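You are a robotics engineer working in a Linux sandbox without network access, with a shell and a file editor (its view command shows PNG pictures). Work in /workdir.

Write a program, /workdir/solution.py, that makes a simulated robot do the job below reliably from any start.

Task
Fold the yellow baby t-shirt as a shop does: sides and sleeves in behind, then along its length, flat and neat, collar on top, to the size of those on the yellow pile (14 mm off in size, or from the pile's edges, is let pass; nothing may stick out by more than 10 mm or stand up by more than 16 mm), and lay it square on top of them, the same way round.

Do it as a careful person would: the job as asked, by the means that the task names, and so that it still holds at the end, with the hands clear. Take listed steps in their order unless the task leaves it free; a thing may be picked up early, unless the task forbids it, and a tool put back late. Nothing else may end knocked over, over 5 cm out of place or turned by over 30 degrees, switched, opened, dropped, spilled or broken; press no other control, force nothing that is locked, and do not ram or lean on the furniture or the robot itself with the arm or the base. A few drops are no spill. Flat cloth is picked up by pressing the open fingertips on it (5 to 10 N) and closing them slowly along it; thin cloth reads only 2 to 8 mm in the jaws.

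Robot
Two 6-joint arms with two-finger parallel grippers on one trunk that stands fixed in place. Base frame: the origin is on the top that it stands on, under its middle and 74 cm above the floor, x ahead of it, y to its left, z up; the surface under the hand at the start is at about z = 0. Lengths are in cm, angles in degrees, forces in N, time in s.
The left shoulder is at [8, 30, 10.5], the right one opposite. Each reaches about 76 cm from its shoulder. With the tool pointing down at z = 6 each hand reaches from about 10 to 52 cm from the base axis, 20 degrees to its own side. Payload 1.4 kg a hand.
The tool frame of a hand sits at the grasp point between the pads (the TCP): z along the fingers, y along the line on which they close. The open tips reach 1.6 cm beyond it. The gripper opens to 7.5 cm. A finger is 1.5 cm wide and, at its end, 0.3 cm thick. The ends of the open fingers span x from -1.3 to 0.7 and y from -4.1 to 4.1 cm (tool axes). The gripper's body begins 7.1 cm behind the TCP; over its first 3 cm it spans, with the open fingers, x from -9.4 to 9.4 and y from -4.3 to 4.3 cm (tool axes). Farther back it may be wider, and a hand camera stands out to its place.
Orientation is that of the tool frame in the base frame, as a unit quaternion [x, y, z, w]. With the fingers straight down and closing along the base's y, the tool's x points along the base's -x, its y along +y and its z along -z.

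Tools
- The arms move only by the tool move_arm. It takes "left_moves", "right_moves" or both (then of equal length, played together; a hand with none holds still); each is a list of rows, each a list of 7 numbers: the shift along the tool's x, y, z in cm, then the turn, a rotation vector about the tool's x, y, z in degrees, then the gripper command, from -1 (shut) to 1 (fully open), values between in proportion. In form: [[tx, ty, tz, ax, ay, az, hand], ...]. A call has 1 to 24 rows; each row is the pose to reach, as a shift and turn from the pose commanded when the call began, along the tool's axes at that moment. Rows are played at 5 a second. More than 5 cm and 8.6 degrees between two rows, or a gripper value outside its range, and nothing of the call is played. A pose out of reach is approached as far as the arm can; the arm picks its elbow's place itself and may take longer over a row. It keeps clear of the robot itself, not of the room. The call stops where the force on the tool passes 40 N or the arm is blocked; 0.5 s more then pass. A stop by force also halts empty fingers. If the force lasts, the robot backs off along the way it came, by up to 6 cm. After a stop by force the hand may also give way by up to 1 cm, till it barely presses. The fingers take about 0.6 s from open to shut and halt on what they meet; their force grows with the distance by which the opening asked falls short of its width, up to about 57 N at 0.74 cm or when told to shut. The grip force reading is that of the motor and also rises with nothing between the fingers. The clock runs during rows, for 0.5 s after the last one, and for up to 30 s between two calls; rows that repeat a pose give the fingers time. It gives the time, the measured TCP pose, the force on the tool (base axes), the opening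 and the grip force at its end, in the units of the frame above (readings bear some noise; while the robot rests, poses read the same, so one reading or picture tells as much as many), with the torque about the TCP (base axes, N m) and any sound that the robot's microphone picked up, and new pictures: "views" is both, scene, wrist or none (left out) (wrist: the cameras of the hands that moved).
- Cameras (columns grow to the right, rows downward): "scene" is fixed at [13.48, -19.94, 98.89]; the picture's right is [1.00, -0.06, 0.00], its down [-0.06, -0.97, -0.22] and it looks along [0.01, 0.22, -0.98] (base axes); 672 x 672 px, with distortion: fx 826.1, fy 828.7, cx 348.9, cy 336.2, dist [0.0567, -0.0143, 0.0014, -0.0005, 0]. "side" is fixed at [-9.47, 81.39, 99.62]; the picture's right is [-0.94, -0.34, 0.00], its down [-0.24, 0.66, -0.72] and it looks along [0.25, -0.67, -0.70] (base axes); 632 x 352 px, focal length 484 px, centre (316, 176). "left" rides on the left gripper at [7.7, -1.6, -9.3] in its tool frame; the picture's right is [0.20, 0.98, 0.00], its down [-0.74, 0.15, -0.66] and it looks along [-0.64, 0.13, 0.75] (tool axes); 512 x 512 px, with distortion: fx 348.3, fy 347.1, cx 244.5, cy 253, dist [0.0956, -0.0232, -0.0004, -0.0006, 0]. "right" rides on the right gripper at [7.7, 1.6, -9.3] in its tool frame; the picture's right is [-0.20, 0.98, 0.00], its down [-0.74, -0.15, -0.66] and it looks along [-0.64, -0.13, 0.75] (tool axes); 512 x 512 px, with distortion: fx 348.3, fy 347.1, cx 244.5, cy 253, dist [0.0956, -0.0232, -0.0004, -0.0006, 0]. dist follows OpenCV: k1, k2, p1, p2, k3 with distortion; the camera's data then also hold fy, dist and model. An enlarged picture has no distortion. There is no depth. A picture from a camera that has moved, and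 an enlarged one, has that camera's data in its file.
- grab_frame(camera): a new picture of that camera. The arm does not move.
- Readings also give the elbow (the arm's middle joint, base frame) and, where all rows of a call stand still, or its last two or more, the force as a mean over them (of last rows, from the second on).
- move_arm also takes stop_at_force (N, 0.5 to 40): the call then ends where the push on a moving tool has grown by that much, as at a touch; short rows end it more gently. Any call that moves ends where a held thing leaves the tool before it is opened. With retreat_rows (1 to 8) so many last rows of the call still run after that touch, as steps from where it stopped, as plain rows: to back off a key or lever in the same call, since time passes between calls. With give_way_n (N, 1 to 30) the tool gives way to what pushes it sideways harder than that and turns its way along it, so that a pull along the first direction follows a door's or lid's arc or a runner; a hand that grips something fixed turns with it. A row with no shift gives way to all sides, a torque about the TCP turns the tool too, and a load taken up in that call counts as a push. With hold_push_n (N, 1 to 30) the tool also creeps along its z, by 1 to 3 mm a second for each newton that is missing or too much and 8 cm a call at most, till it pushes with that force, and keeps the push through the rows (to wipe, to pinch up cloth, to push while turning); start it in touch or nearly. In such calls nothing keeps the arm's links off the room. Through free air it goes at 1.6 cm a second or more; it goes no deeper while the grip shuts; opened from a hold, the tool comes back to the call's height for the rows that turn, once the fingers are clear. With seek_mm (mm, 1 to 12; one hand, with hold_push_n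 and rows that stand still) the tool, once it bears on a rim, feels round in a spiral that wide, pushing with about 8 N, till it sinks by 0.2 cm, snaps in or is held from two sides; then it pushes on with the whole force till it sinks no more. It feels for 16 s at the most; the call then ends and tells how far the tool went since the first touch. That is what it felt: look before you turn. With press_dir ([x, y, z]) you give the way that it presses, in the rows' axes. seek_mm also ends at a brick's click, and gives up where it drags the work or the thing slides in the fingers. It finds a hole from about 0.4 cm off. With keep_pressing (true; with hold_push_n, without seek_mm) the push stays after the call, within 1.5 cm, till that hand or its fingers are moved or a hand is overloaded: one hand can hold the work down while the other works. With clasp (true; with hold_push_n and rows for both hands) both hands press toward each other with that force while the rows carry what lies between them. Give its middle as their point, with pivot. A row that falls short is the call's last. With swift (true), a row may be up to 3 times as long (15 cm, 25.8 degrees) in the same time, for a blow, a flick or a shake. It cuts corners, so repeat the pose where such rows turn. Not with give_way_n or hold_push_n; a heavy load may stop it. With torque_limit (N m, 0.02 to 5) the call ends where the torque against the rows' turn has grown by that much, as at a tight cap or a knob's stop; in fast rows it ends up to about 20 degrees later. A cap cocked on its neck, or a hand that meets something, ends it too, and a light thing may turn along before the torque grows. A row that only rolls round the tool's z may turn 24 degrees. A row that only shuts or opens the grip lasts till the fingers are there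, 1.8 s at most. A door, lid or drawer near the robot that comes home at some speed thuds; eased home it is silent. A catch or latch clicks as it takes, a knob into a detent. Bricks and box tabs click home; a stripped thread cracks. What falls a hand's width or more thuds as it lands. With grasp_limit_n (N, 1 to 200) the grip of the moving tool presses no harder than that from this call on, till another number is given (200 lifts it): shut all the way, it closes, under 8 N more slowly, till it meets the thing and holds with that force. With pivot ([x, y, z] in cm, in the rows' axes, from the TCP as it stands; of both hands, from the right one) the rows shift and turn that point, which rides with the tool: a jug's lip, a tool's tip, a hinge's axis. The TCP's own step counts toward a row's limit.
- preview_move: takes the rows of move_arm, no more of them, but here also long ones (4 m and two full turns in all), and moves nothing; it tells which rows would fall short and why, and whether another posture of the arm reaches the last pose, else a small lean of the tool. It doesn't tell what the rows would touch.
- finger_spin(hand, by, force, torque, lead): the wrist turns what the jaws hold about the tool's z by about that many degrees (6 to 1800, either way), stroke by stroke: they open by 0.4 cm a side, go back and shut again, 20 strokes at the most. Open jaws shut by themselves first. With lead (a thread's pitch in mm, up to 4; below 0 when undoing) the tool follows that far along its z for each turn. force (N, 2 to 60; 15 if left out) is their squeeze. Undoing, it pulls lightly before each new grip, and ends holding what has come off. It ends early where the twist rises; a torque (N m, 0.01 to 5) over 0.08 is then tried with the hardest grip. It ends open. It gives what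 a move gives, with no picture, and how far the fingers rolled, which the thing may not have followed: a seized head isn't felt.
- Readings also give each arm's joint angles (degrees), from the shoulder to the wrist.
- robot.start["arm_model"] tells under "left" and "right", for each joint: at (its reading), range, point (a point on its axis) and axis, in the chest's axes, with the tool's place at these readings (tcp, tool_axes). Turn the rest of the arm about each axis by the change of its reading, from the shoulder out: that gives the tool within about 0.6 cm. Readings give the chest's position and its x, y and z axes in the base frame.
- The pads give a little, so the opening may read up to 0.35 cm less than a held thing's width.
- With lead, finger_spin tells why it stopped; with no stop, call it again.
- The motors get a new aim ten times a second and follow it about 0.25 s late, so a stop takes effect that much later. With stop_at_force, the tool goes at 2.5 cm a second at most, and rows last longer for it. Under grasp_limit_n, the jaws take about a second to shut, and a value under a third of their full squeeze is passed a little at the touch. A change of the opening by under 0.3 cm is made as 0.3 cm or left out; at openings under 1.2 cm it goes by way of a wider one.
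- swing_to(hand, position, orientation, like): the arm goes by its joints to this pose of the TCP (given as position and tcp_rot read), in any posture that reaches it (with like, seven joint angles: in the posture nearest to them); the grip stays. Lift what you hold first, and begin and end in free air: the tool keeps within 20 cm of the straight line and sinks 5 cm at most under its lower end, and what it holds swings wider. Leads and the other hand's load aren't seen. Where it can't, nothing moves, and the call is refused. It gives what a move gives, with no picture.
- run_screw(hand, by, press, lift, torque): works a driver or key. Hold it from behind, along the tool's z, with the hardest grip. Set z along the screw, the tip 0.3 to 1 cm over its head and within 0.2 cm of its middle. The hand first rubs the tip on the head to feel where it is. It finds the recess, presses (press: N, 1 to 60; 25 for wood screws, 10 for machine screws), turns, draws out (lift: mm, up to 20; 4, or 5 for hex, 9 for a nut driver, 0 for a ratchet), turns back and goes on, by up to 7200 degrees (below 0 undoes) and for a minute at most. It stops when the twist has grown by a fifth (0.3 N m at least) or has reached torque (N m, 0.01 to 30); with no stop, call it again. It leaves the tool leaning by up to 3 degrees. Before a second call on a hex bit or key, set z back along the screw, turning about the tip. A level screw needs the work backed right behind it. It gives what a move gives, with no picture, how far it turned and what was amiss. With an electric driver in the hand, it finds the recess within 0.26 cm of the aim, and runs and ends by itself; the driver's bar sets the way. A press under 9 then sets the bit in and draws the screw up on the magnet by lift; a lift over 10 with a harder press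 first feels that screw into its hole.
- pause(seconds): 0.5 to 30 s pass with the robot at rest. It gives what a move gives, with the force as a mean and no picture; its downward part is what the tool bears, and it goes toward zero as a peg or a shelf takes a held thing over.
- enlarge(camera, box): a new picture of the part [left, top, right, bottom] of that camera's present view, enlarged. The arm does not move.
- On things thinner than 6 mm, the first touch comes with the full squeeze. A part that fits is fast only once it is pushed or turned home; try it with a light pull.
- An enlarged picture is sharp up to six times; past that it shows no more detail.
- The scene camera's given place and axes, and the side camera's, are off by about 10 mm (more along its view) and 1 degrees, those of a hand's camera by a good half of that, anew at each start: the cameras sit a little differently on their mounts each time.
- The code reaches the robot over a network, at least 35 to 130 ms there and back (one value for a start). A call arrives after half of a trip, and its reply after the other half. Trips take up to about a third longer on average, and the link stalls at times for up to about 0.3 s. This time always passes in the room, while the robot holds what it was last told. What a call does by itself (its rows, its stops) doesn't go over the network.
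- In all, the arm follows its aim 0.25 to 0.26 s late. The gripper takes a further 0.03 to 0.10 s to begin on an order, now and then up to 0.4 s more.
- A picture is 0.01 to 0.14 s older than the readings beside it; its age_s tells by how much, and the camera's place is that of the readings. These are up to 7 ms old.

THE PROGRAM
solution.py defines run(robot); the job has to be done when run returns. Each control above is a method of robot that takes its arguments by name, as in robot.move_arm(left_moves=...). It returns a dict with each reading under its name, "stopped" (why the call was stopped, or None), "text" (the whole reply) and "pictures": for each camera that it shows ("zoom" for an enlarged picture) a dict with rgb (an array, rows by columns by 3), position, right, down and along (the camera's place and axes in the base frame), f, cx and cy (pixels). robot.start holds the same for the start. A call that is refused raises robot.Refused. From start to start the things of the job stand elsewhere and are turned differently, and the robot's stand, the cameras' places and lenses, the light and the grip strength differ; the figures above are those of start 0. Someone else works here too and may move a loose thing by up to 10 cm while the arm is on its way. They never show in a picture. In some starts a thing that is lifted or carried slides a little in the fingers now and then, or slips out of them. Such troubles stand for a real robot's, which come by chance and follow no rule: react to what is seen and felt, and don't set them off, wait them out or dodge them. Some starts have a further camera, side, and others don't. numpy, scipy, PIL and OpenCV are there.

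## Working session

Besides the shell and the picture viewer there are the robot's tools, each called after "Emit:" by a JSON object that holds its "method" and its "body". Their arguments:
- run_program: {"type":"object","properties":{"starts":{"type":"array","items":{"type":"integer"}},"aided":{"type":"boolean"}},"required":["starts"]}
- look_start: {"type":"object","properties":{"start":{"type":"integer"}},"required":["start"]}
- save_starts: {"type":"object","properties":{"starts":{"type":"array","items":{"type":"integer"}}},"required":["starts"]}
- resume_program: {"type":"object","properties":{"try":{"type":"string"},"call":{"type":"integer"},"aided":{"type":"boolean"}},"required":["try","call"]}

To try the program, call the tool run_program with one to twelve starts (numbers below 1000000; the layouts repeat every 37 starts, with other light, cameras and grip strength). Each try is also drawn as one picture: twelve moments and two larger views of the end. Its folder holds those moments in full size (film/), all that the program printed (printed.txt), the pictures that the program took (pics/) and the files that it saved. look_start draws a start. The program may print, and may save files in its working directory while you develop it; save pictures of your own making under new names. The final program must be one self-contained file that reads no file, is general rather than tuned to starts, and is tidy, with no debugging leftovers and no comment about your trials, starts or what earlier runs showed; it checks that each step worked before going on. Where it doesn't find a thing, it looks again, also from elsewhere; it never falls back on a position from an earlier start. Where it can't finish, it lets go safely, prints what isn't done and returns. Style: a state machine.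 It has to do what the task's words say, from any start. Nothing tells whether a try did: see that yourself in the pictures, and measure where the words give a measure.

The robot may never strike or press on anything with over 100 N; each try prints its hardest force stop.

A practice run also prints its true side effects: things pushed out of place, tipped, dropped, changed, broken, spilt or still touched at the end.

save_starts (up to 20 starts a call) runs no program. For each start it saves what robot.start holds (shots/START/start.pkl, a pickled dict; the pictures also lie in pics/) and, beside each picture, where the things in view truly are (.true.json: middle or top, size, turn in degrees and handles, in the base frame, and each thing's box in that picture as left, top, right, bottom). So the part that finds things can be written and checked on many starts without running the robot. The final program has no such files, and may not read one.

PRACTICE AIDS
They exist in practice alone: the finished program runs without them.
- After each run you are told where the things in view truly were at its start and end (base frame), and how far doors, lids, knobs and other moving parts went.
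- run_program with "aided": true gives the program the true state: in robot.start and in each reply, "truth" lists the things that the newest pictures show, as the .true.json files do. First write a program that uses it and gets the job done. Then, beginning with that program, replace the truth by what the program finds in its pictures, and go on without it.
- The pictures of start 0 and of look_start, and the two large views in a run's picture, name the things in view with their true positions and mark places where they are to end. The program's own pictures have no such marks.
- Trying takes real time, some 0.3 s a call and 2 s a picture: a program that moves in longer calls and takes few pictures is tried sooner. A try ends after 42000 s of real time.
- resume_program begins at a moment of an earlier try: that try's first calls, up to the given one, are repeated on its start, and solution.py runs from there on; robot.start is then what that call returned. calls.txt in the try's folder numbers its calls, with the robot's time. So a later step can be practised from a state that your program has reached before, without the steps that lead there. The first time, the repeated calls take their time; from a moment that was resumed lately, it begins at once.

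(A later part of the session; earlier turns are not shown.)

```bash
cd /workdir && cat dev/j.py dev/k.py dev/ed.py dev/sum.py dev/last.py dev/grid.py dev/after.py dev/fake.py; cat tmp/stub.py; cat solution.py
```

```text
"""dev harness round src/job.py"""
import sys,os,time,pickle,traceback; sys.path[:0]=['/workdir/src','/workdir/dev']
from job import *
import job,hands,vision
from h import variant,startno,Proxy,A
class DJ(Job):
    def __init__(s,robot,state=None):
        s.f=open('log.txt','w',buffering=1); s.t0=time.time(); s.n=0; s.keep=[]
        if not state: Job.__init__(s,Proxy(robot)); return
        s.robot=Proxy(robot); d=pickle.load(open(state if state[0]=='/' else '/workdir/runs/'+state+'.pkl','rb')); s.robot.calls=d.pop('calls'); s.robot.truth=d.pop('truth'); s.astray=set(); s.__dict__.update(d)
    def log(s,*a): print(*a,file=s.f)
    def save(s,name):
        d={k:v for k,v in s.__dict__.items() if k not in('f','robot','t0','keep','watch')}; d['reading']={k:v for k,v in s.reading.items() if k!='pictures'}
        pickle.dump(dict(d,calls=s.robot.calls,truth=s.robot.truth),open(name+'.pkl','wb'))
    def plan(s,paths):
        t=time.process_time(); p=super().plan(paths); s.last=p; return p
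    def play(s,plan,*a,**k):
        if plan.done==0: s.log(f'  plan cost={plan.cost:.0f} clash={plan.clash:.1f}')
        super().play(plan,*a,**k)
    def send(s,nodes,**k):
        try: super().send(nodes,**k)
        finally:
            s.log(f"  #{s.robot.calls} t={s.reading['time_s']:.0f} w={time.time()-s.t0:.0f}",*[f"|{h[0]} {s.tip(h).round(1)} d={(s.tip(h)-s.aim[h][:3]).round(1)} {s.aim[h][3:].round()} o={s.opening(h)} f={s.reading[h+'_force'][2]}" for h in nodes])
    def rejoined(s,nodes): s.log('DETOUR',[l[:150] for l in s.reading['text'].split('\n') if 'reach' in l]); return super().rejoined(nodes)
    def pinch(s,grips):
        c=s.robot.calls
        try: super().pinch(grips)
        finally: s.log('PINCH calls',s.robot.calls-c,*[(h[0],s.opening(h)) for h in grips])
    def offset(s,h,shape):
        o=super().offset(h,shape); s.log('OFFSET',h,o.round(2)); return o*getattr(s,'trust',1)
    def things(s): t=s.robot.truth; return [] if not t else t['things'] if isinstance(t,dict) else t
    def find_pile(s,**k):
        super().find_pile(**k); P=[x for x in s.things() if x['name'].startswith('folded')]; s.log('PILE',s.pile.origin.round(1),round(s.pile.angle%360),*[(x['centre'],x['yaw']+90) for x in P if x['centre'][2]>4])
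    def find_shirt(s,*a,**k):
        sh=super().find_shirt(*a,**k); s.n+=1; v=sh.map.view; c=s.place.point(0,17) if s.place else sh.centre; s.picture(f'p{s.n:02d}',v,Frame(*((c,0) if sh.area>400 or not s.open_sides==[] or s.shape is None or sh.map.height<1 else (sh.centre,0))),26 if sh.map.height<1 else 15,sh.map.height,sh)
        x=[x for x in s.things() if x['name'].startswith('yellow baby')]; s.log('SHIRT',s.n,round(sh.area),*[f"top={t['top_z']} z={t['centre'][2]} open={t['lies_open']}" for t in x]); return sh
    def picture(s,name,v,F,half,z,sh=None,n=420):
        U,L=np.meshgrid(np.linspace(half,-half,n),np.linspace(half,-half,n),indexing='ij'); im=cv2.remap(v.rgb,v.pixels(np.dstack([F.point(L,U),np.full(U.shape,z)])).astype(np.float32),None,cv2.INTER_CUBIC)
        if sh is not None:
            for l in ((half-F.local(sh.outline[::4]))*n/2/half).astype(int): cv2.circle(im,tuple(int(x) for x in l),0,(255,0,0),-1)
        cv2.imwrite(name+'.jpg',im[...,::-1])
    def stacked(s,name):
        s.park(); s.n+=1; s.picture(f'p{s.n:02d}',s.scene(),Frame(s.pile.origin,0),15,7.6)
        T=s.things(); x=[x for x in T if x['name'].startswith('yellow baby')]; P=[p for p in T if p['name'].startswith('folded') and p['centre'][2]>4]
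        F=Frame(P[0]['centre'][:2],P[0]['yaw']+90) if P else s.pile
        if x: s.log('NOTE',name,'top',x[0]['top_z'],'mid',F.local(x[0]['centre'][:2]).round(1),'neck',F.local(x[0]['neck'][:2]).round(1),'corners',[(*F.local(c[:2]).round(1).tolist(),c[2]) for c in x[0]['corners']],'pile',F.origin,F.angle)
    def check_stack(s): s.stacked('laid'); s.n+=1; s.side(f'p{s.n:02d}',at(s.pile.origin,5),14); return super().check_stack()
    def put_back(s):
        s.stacked('back'); s.n+=1; s.side(f'p{s.n:02d}',at(s.pile.origin,5),14); return super().put_back()
    def recal(s): s.park(); s.calibration=Calibration(s.robot.grab_frame(camera='scene')['pictures']['scene'])
    def side(s,name,c,half=25):
        try: v=View(s.robot.grab_frame(camera='side')['pictures']['side'])
        except Exception: return
        m=v.pixels(A(c,float)); r=min(170,half*v.lens[0,0]/distance(c,v.position)); m=np.clip(m,r,A(v.rgb.shape[1::-1])-r)
        cv2.imwrite(name+'.jpg',cv2.resize(s.robot.enlarge(camera='side',box=[int(x) for x in(*(m-r),*(m+r))])['pictures']['zoom']['rgb'],(500,500))[...,::-1])
    def drive(s,first='survey',until=None,limit=30):
        state=getattr(s,first); errs=0
        for k in range(limit):
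            name=s.name=state.__name__; s.log('STATE',name,'call',s.robot.calls); s.save(f'{name}_{s.robot.calls}')
            if name==until: break
            try: state=state()
            except Trouble as e:
                s.log('TROUBLE',e); print('TROUBLE',name,str(e)[:80]); errs+=1
                if errs>2: break
                try: s.shift({h:(0,0,0) for h in HANDS},opening=4)
                except Trouble: pass
            if state is None: break
    watch={}; name=""
    def snap(s,hands,half=16):
        c=np.mean([s.tip(h) for h in hands],0); s.n+=1
        if len(hands)==1:
            h=next(iter(hands)); cv2.imwrite(f'p{s.n:02d}.jpg',s.robot.grab_frame(camera=h)['pictures'][h]['rgb'][...,::-1]); s.n+=1
        s.side(f'p{s.n:02d}',[c[0],c[1],max(c[2]-6,2)],half)
    def let_go(s,plan,opening=2):
        W=s.watch.get(s.name,())
        for i in W:
            if 0<=i<len(plan.marks)-3: s.play(plan,i); s.snap(plan.nodes)
        s.play(plan,-3)
        if -3 in W: s.snap(plan.nodes)
        s.shift({h:(0,0,0) for h in plan.nodes},opening=opening)
        if -2 in W: s.snap(plan.nodes)
        s.play(plan)
        if -1 in W: s.snap(plan.nodes)
    def rest(s):
        try: s.go({h:[Stop((40,30*SIDE[h],16),90,HOLD,(0,0))] for h in HANDS})
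        except Trouble: pass
"""flip study"""
from j import *
class K(DJ):
    def snap(s,hands,half=14):
        c=np.mean([s.tip(h) for h in hands],0); h=next(iter(hands))
        s.n+=1; cv2.imwrite(f'p{s.n:02d}.jpg',s.robot.grab_frame(camera=h)['pictures'][h]['rgb'][...,::-1])
        s.n+=1; s.picture(f'p{s.n:02d}',s.scene(),Frame((s.pile.origin+c[:2])/2,0),17,8)
def sub(f,old,new):
    s=open(f).read(); assert old in s,(f,old[:50]); open(f,'w').write(s.replace(old,new))
def between(f,a,b,new):
    s=open(f).read(); i=s.index(a); j=s.index(b,i) if b else len(s); open(f,'w').write(s[:i]+new+s[j:])
M,V,H,J=('/workdir/src/'+n+'.py' for n in('motion','vision','hands','job')); D='/workdir/dev/j.py'
import sys,glob,re
for r in sorted(glob.glob(f'/workdir/runs/{sys.argv[1]}*'),key=lambda r:(int(r.split("start")[-1].split("_")[0]),r)):
    o=[]
    for l in open(r+'/log.txt'):
        w=l.split()
        if l.startswith('STATE'): o.append(f'>{w[1][:7]}@{w[3]}')
        elif l.startswith('DETOUR'): m=re.search(r'(left|right) hand.*\(row \d+: ([^;]*)',l); o.append('D:'+(m.group(1)[0]+m.group(2)[-12:] if m else ''))
        elif l.startswith('PINCH') and w[2]!='1': o.append('P'+w[2])
        elif l.startswith('OFFSET') and '-o' in sys.argv: o.append(re.sub(r'\s+',',',l[12:].strip()))
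        elif l.startswith('TROUBLE'): o.append('!'+l[8:50].strip())
        elif l.startswith('NOTE'): o.append(l[5:].strip())
        elif re.match(r'\w*Error',l): o.append(l[:100].strip())
    print(r.split('start')[-1],*[x for i,x in enumerate(o) if i==0 or x!=o[i-1]])
import sys,glob,os,cv2,numpy as np
# last.py RUN N : the last N looks of each start
T=[]; n=int(sys.argv[2]); s=int(os.environ.get('S',230))
for r in sorted(glob.glob(f'/workdir/runs/{sys.argv[1]}*'),key=lambda r:(int(r.split("start")[-1].split("_")[0]),r)):
    F=sorted(glob.glob(r+'/'+os.environ.get('G','p*')+'.jpg'))[-n:]
    for f in F: im=cv2.resize(cv2.imread(f),(s,s),interpolation=cv2.INTER_AREA); cv2.putText(im,r.split("start")[-1]+os.path.basename(f)[:-4],(3,16),0,.55,(0,0,255),2); T.append(im)
    T+=[np.zeros((s,s,3),np.uint8)]*((n-len(F))*(len(glob.glob(f"/workdir/runs/{sys.argv[1]}*"))>1))
c=min(len(T),int(os.environ.get('C',6))); T+=[0*T[0]]*(-len(T)%c)
cv2.imwrite('/workdir/tmp/a.jpg',np.vstack([np.hstack(T[i:i+c]) for i in range(0,len(T),c)]),[1,92])
import sys,glob,os,cv2,numpy as np
# grid.py RUN start:first-last ... : chosen looks
T=[]; s=int(os.environ.get('S',250))
for a in sys.argv[2:]:
    k,r=a.split(':'); 
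    for part in r.split(','):
        lo,hi=(part.split('-')+[part])[:2] if '-' in part else (part,part)
        for i in range(int(lo),int(hi)+1):
            f=f'/workdir/runs/{sys.argv[1]}_start{k}/p{i:02d}.jpg'
            im=cv2.resize(cv2.imread(f),(s,s),interpolation=cv2.INTER_AREA) if os.path.exists(f) else np.zeros((s,s,3),np.uint8)
            cv2.putText(im,f'{k}p{i}',(3,16),0,.55,(0,0,255),2); T.append(im)
c=min(len(T),int(os.environ.get('C',6))); T+=[0*T[0]]*(-len(T)%c)
cv2.imwrite('/workdir/tmp/a.jpg',np.vstack([np.hstack(T[i:i+c]) for i in range(0,len(T),c)]),[1,92])
import sys,glob,os,cv2,numpy as np
# after.py RUN state [before] : the look after each run of a state
T=[]; s=int(os.environ.get('S',230))
for r in sorted(glob.glob(f'/workdir/runs/{sys.argv[1]}*'),key=lambda r:(int(r.split("start")[-1].split("_")[0]),r)):
    want=False; last=None
    for l in open(r+'/log.txt'):
        w=l.split()
        if l.startswith('STATE') and w[1]==sys.argv[2]: want=w[3]
        if l.startswith('SHIRT'):
            if want:
                for n in ([last] if len(sys.argv)>3 else [])+[int(w[1])]:
                    im=cv2.resize(cv2.imread(f'{r}/p{n:02d}.jpg'),(s,s),interpolation=cv2.INTER_AREA); cv2.putText(im,f'{r.split("start")[-1]}p{n}@{want}',(3,16),0,.5,(0,0,255),2); T.append(im)
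            want=False; last=int(w[1])
c=min(len(T),int(os.environ.get('C',6))); T+=[0*T[0]]*(-len(T)%c)
cv2.imwrite('/workdir/tmp/a.jpg',np.vstack([np.hstack(T[i:i+c]) for i in range(0,len(T),c)]),[1,92])
"""dry run on a saved start: the robot does what it is told, the scene picture never changes"""
from j import *
class Fake:
    Refused=ValueError
    def __init__(s,k): s.start=pickle.load(open(f'/workdir/shots/{k}/start.pkl','rb')); s.r=dict(s.start,stopped=None,text='')
    def grab_frame(s,camera): return dict(pictures=s.start['pictures'])
    def move_arm(s,**k):
        s.r=dict(s.r)
        for h in HANDS:
            if h+'_moves' in k:
                m=A(k[h+'_moves']); d=np.diff(np.vstack([np.zeros(7),m]),axis=0); assert np.linalg.norm(d[:,:3],axis=1).max()<5,'long row'
                R=Rotation.from_quat(s.r[h+'_tcp_rot']); s.r[h+'_position']=s.r[h+'_position']+R.apply(m[-1,:3]); s.r[h+'_tcp_rot']=(R*Rotation.from_rotvec(m[-1,3:6],degrees=True)).as_quat(); s.r[h+'_opening']=max(.3,(m[-1,6]+1)*3.75)
        return s.r
import sys; sys.path.insert(0,'/workdir/dev')
from j import *
def run(robot):
    b=DJ(robot)
    try: b.drive(limit=45); b.save(f'end_{b.robot.calls}')
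    except Exception: b.log(traceback.format_exc()); print('CRASH')
    b.rest()
import sys; sys.path.insert(0,'/workdir/dev')
from k import *
import job
def run(robot):
    b=K(robot,'091_start27/flip_packet_78'); b.n=0; b.watch=dict(stack=(6,8,10,12,-3)); b.toward_robot=False
    try:
        b.drive('turn_packet',until='put_back',limit=14); b.stacked('end')
    except Exception: b.log(traceback.format_exc()); print('CRASH')
    b.rest()
```

```bash
cd /workdir && ls runs/093_start27; cat runs/093_start27/log.txt | sed -n '/STATE stack/,$p' | cut -c1-260; S=330 C=5 python3 dev/grid.py 093 27:4-17
```

```text
calls.txt
check_stack_124.pkl
fetch_pile_102.pkl
fetch_pile_92.pkl
fetch_pile_97.pkl
film
film.png
log.txt
p01.jpg
p02.jpg
p03.jpg
p04.jpg
p05.jpg
p06.jpg
p07.jpg
p08.jpg
p09.jpg
p10.jpg
p11.jpg
p12.jpg
p13.jpg
p14.jpg
p15.jpg
p16.jpg
pics
printed.txt
put_back_132.pkl
smooth_128.pkl
solution.py
stack_103.pkl
turn_packet_78.pkl
turn_packet_82.pkl
turn_packet_86.pkl
turn_packet_90.pkl
STATE stack call 103
SHIRT 5 285 top=3.1 z=1.0 open=0.31
NOTE K [17.8 18.3] -180
  plan cost=41 clash=-0.9
  #106 t=282 w=166 |l [13.6  5.9  4.3] d=[-0.   0.1  0.1] [-163.   10.  -34.] o=5.99 f=1.7 |r [13.5 -8.1  4.2] d=[-0.1 -0.   0. ] [163.  10.  33.] o=5.99 f=-1.2
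  plan cost=28 clash=-0.9
  #108 t=284 w=171 |l [13.6  5.8  1.4] d=[-0.1  0.   0.5] [-163.   10.  -34.] o=5.99 f=8.7 |r [13.5 -8.1  2.2] d=[-0.  -0.   1.3] [163.  10.  33.] o=5.99 f=22.7
  #109 t=285 w=177 |l [14.7  2.4  1.6] d=[-0.1  0.4 -0.2] [-163.   10.  -34.] o=5.99 f=0.8 |r [14.7 -4.6  2.4] d=[-0.1 -0.3 -0.2] [163.  10.  33.] o=5.99 f=2.0
  #110 t=286 w=186 |l [13.9  3.1  1.1] d=[-0.2 -1.2  1. ] [-163.   10.  -34.] o=0.42 f=1.4 |r [14.  -5.3  1.9] d=[-0.   1.4  1. ] [163.  10.  33.] o=0.64 f=1.3
PINCH calls 2 ('l', 0.42) ('r', 0.64)
  #111 t=291 w=226 |l [28.7  4.8 21.7] d=[-0.6 -0.7  0.8] [-85.  10. -73.] o=0.4 f=-2.7 |r [28.2 -4.6 21.7] d=[-0.6  0.8  0.8] [80. 17. 71.] o=0.64 f=-0.4
  #114 t=293 w=253 |l [35.4  4.3 18.7] d=[-0.  -0.9  0.6] [-52.   1. -66.] o=0.39 f=-0.6 |r [34.7 -4.8 18.5] d=[-0.3  0.9  0.5] [47.  7. 65.] o=0.62 f=-3.3
  #117 t=296 w=287 |l [41.2  3.9 12.5] d=[-0.2 -1.   0.8] [-26.   0. -59.] o=0.38 f=0.5 |r [40.5 -4.9 12.3] d=[-0.3  1.1  0.5] [20. -2. 61.] o=0.62 f=-1.0
  #120 t=298 w=315 |l [42.1  3.8  8.6] d=[ 0.  -1.1  1. ] [-20.   3. -58.] o=0.38 f=0.8 |r [41.2 -4.8  8.6] d=[-0.4  1.2  1. ] [14.  1. 60.] o=0.62 f=0.8
  #123 t=304 w=366 |l [42.1  4.6  7.8] d=[-0.  -0.3  0.2] [-20.   3. -58.] o=2.18 f=-0.3 |r [41.4 -5.7  7.9] d=[-0.2  0.4  0.3] [14.  1. 60.] o=2.24 f=0.4
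  #124 t=306 w=376 |l [44.2 10.5 13.2] d=[ 0.1 -0.  -0.4] [-20.  10. -41.] o=2.18 f=-0.7 |r [ 42.9 -11.7  13.5] d=[-0.1  0.1 -0.1] [14.  6. 43.] o=2.24 f=-3.1
STATE check_stack call 124
  plan cost=1 clash=-1.9
  #125 t=310 w=379 |l [15.1 50.5 14.3] d=[0.1 0.5 0.3] [66.  9.  2.] o=2.18 f=2.2 |r [ 15.3 -49.9  14. ] d=[0.3 0.1 0. ] [-66.   9.  -2.] o=2.24 f=-0.6
NOTE laid top 10.9 mid [-0.3 -0.9] neck [-1.   7.6] corners [(-7.6, -6.7, 7.1), (-8.1, 6.7, 7.0), (7.0, 6.2, 7.6), (7.3, -7.5, 6.9)] pile [37.78127583 -0.08619208] -2.638695961165155
STATE smooth call 128
  plan cost=11 clash=-1.4
  #132 t=333 w=508 |r [43.2 -2.9 10.7] d=[0.1 0.1 0.2] [-3.  8.  8.] o=7.5 f=1.8
STATE put_back call 132
  plan cost=1 clash=-1.5
  #133 t=337 w=511 |r [ 14.9 -50.3  14.1] d=[-0.1 -0.3  0.1] [-81.   9.  -2.] o=7.5 f=1.4
NOTE end top 9.9 mid [-1.3 -0.6] neck [-2.9  7.9] corners [(-9.0, -6.8, 5.8), (-9.5, 7.3, 6.2), (7.5, 6.6, 7.6), (6.4, -7.5, 7.0)] pile [37.78127583 -0.08619208] -2.638695961165155
  plan cost=1 clash=-1.7
  #135 t=340 w=514 |l [40. 30. 16.] d=[-0.  0.  0.] [ 0. 14.  0.] o=2.18 f=0.4 |r [ 40.  -29.8  16.2] d=[0.  0.2 0.2] [ 0. 14.  0.] o=7.5 f=0.0
```

View /workdir/tmp/a.jpg

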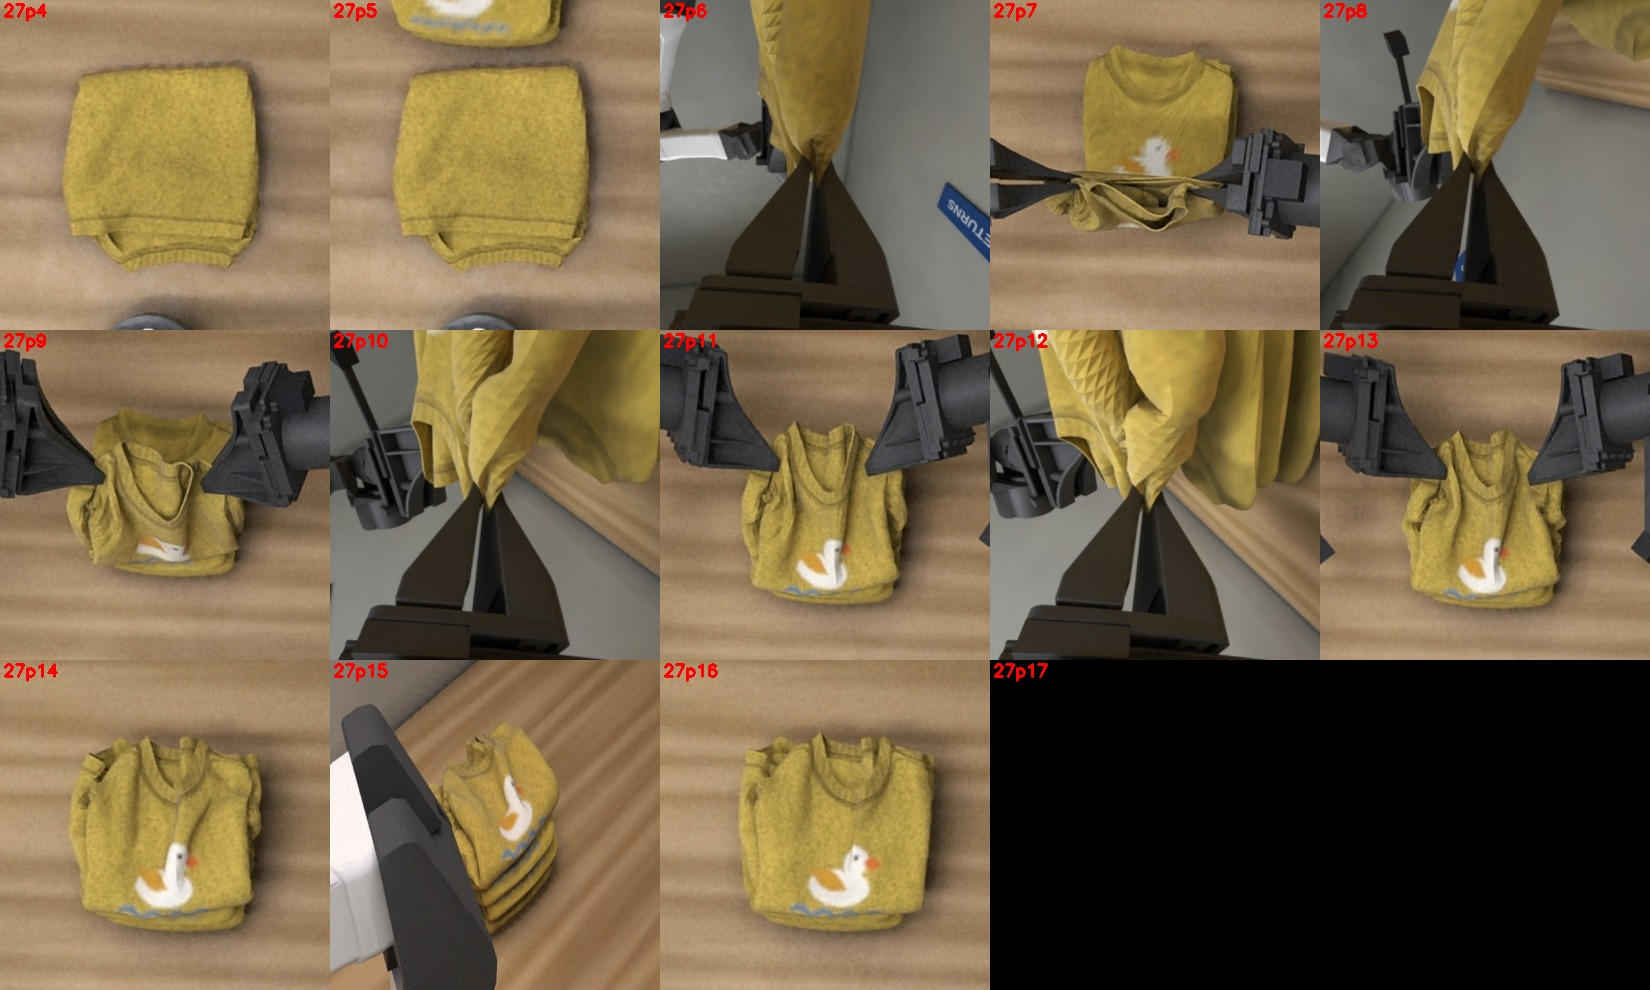

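```bash
cd /workdir && sed -n 1,40p dev/h.py | cut -c1-220; cat tmp/t7.py | head -40; cat tmp/t9.py; cat tmp/t12.py | head -40; cat shots/27/pics/*scene*.true.json | head -60
```

```text
"""dev harness round src/motion.py"""
import sys,os,time,pickle; sys.path[:0]=['/workdir/src','/workdir/dev']
from motion import *
from lib import project,topview,rigid2
from tv import grid
A=np.array
REF=[[21.0, 5.8, 0.2], [18.4, 2.6, 0.2], [28.9, -4.2, 0.2], [13.4, -1.0, 1.2],[16.7, 9.4, 0.3]]
def startno(): return int(os.getcwd().split('start')[-1].split('_')[0]) if 'start' in os.getcwd() else 0
def variant():
    import fcntl
    with open('/workdir/tmp/queue','r+') as f:
        fcntl.flock(f,fcntl.LOCK_EX); L=f.read().split('\n'); f.seek(0); f.truncate(); f.write('\n'.join(L[1:]))
    print('variant',L[0]); return eval('dict('+L[0]+')')
class Proxy:
    def __init__(s,robot): s._r=robot; s.start=robot.start; s.Refused=robot.Refused; s.calls=0; s.truth=robot.start.get('truth')
    def __getattr__(s,n):
        def f(**k):
            r=getattr(s._r,n)(**k); s.calls+=1
            if r.get('truth'): s.truth=r['truth']
            return r
        return f
class Dev(Motion):
    def __init__(s,robot,state=None):
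        s.f=open('log.txt','w',buffering=1); s.t0=time.time(); s.mem={}; s.start=startno(); s.tag=''
        if not state: return super().__init__(Proxy(robot))
        s.robot=Proxy(robot); d=pickle.load(open('/workdir/runs/'+state+'.pkl','rb')); s.robot.calls,s.robot.truth=d.pop('calls'),d.pop('truth'); s.__dict__.update(d); s.pile_top=6
        if not isinstance(s.pile,Frame): s.pile=Frame(s.mem['pile'][:2],s.mem['pyaw']+90)
    def log(s,*a): print(*a,file=s.f)
    def save(s,name):
        s.log('SAVE',name,s.robot.calls); pickle.dump(dict({k:getattr(s,k) for k in('arm','aim','grip','reading','mem','pile')},calls=s.robot.calls,truth=s.robot.truth),open(name+'.pkl','wb'))
    def things(s): t=s.robot.truth; return t['things'] if isinstance(t,dict) else t
    def shirt(s): return next((x for x in s.things() if x['name'].startswith('yellow baby')),None)
    def plan(s,paths):
        t=time.process_time(); p=super().plan(paths); s.log(f'  plan cost={p.cost:.1f} clash={p.clash:.1f} cpu={time.process_time()-t:.1f}'); return p
    def send(s,nodes,**k):
        try: super().send(nodes,**k)
        except Trouble as e: s.log('TROUBLE',e,[l for l in s.reading['text'].split('\n') if 'reach' in l]); raise
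        finally:
            s.log(f"{s.tag} #{s.robot.calls} t={s.reading['time_s']} w={time.time()-s.t0:.0f}",*[f"| {h[0]} {s.tip(h).round(1)} d={(s.tip(h)-s.aim[h][:3]).round(1)} {s.aim[h][3:].round()} o={s.opening(h)}" for h in nodes
    def cam(s,c):
import sys; sys.path.insert(0,'/workdir/dev')
from fake import *
def synth(pat,F,h=.4):
    m=Map([View(pickle.load(open('/workdir/shots/0/start.pkl','rb'))['pictures']['scene'])],h); m.labels[:]=TABLE; m.rgb[:]=(150,120,20)
    n=len(pat.points)//2; P=np.vstack([pat.points[:n],pat.points[n:][::-1]]); mask=np.zeros(GRID.shape[:2],np.uint8); cv2.fillPoly(mask,[cells(F.point(*P.T)).T[:,::-1].astype(np.int32)],1); return Shape(mask>0,m)
def last(n=1): return [l.strip()[5:40] for l in open('log.txt') if 'plan' in l][-n:]
def show(b,ix): return [[b.last.nodes[h][b.last.marks[i]][3:].round().astype(int).tolist() for i in ix] for h in b.last.nodes]
def T(name,f,ix=None):
    try: f(); print(name,last(),show(b,ix) if ix else '')
    except Trouble as e: print(name,e,last())
    b.park()
RECT=Pattern(('a',(0,-8.7),(8.1,-8.7)),('b',(8.1,-8.7),(8.1,8.7)),('c',(8.1,8.7),(0,8.7)))
b=DJ(Fake(28)); b.pile=b.home=Frame((26,33),170); b.edge=45; b.confirm=lambda s:None; b.offset=lambda h,s:0; b.find_pile=lambda **k:0
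if __name__=='__main__':
  for x,y in((8,-3),(10,3)):
    F=b.place=Frame((x,y),0); b.park(); b.find_shirt=lambda *a:synth(FLAT,F); T('side',lambda:b.look_over()()); T('respread',b.spread,(1,))
    b.frame=Frame((45,y),180); b.shape=synth(FLAT,b.frame); T('turn',b.turn_over,(1,-3))
    b.frame=F; b.find_shirt=lambda *a:synth(STRIP,F); T('pats',b.press_sides); T('length',b.fold_length,(1,2,5,-3))
  for s,base in((1,180),(-1,0)):
    for a in(-38,0,38):
      b.pile=Frame(STATION*[1,s],base+a); K=b.frame=Frame(BESIDE_PILE*[1,s],base); b.find_shirt=lambda *a:synth(RECT,K); b.pile_top=6; T(f'stack{s,a}',b.stack,(1,-3))
  for p in((16,50),(19,54),(34,40),(22,-32)):
      b.pile=Frame(p,180); T(f'fetch{p}',lambda:b.move_pile(STATION*[1,np.sign(p[1])]),(2,-2))
from t7 import *
import job,hands
for skew in (10,17,24):
  job.FLIP_SKEW=hands.FLIP_SKEW=skew
  for tw in (True,False):
    b.toward_robot=tw; P,Q=b.stations()
    for dy,da in ((0,0),(2,-7),(2,7)):
        b.frame=P=P.shifted(dy,0,da); b.pile=Q.shifted(dy,0,da); b.find_shirt=lambda *a:synth(RECT,P); b.pile_top=6; T(f'stack{skew,tw,dy,da}',b.stack,(2,-3) if dy==0 else None)
from t7 import *
def pose(F,h,phi,delta,sigma):
    """F: face-down packet frame; returns rotation matrix of the hand"""
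    up,Z=at(F.up,0),np.array([0,0,1.]); i=at(-F.side(h)*F.left,0); c,s=heading(phi); u=c*up+s*Z; n=-c*Z+s*up
    e=np.cos(np.radians(sigma))*i-np.sin(np.radians(sigma))*u; d=np.cos(np.radians(delta))*e+np.sin(np.radians(delta))*n
    x=np.cross(n,e); x*=np.sign(x@u)      # camera toward the collar end
    return np.c_[x,np.cross(d,x),d]
def mg(F,h,phi,delta,sigma,tip,flipx):
    R=pose(F,h,phi,delta,sigma)*([-1,-1,1] if flipx else 1)
    _,m,B=b.arm[h].solve(tip,R[None]); under=(B[0,2:12,2]-RADII[2:12]).min()
    return min(m[0],8*body_gap(B)[0]+3,10*under+12)
def best(F,phi,deltas,sigma,along,z,across=5.2):
    return min(max(mg(F,h,phi,d,sigma,at(F.point(F.side(h)*across,along),z),True) for d in deltas) for h in HANDS)
def pick(F,s): return [best(F,0,[55],s,4,1.8,7),best(F,30,range(20,56,10),s,2,8),best(F,60,range(-30,46,15),s,-2,13),best(F,90,range(-30,46,15),s,-6,20)]
def lay(P,s,end=175):
    F=P.shifted(0,0,180); return [best(F,90,range(-30,46,15),s,8,22),best(F,120,range(-30,31,15),s,2,19),best(F,150,range(-30,16,15),s,-3,14),best(F,end,range(-35,-4,10),s,-4.5,8)]
if __name__=='__main__':
  import sys
  for name,f,base in (('pick0',pick,0),('lay180',lay,180),('pick180',pick,180),('lay0',lay,0)):
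    print(name,'cols angle -15 0 15 30; entries sigma 0/15/25')
    for x in (18,25,32):
      print(x,end=' ')
      for y in (0,9,18):
        print(f'| y{y}',*['/'.join(f'{max(-9,min(f(Frame((x,y),base+a),s))):.0f}' for s in (0,15,25)).ljust(9) for a in (-15,0,15,30)],end=' ')
      print()
{"time_s": 0.0, "things": [{"name": "yellow baby t-shirt", "centre": [17.8, 2.9, 1.7], "corners": [[8.2, 7.6, 1.0], [9.0, -1.2, 3.2], [26.3, -9.2, 0.7], [23.7, 15.1, 1.1]], "top_z": 5.2, "own_corners": [[21.2, 5.6, 0.2], [17.1, 5.1, 0.2], [19.8, -7.1, 0.2], [11.0, 6.1, 1.2]], "lies_open": 0.35, "neck": [20.7, 11.2, 0.3], "box": [213, 294, 399, 454]}, {"name": "folded baby t-shirt", "centre": [31.0, -23.9, 5.0], "size": [16.3, 17.8, 2.0], "yaw": -124.0, "tilt": 0, "foot_top_z": [4.0, 6.0], "box": [443, 341, 597, 490]}, {"name": "folded baby t-shirt", "centre": [30.6, -24.7, 3.0], "size": [16.3, 17.8, 2.0], "yaw": -123.0, "tilt": 0, "foot_top_z": [1.8, 4.2], "box": [441, 398, 594, 496]}, {"name": "folded baby t-shirt", "centre": [31.4, -24.3, 1.0], "size": [16.3, 17.8, 2.0], "yaw": -125.0, "tilt": 0, "foot_top_z": [-0.2, 2.2]}]}
```

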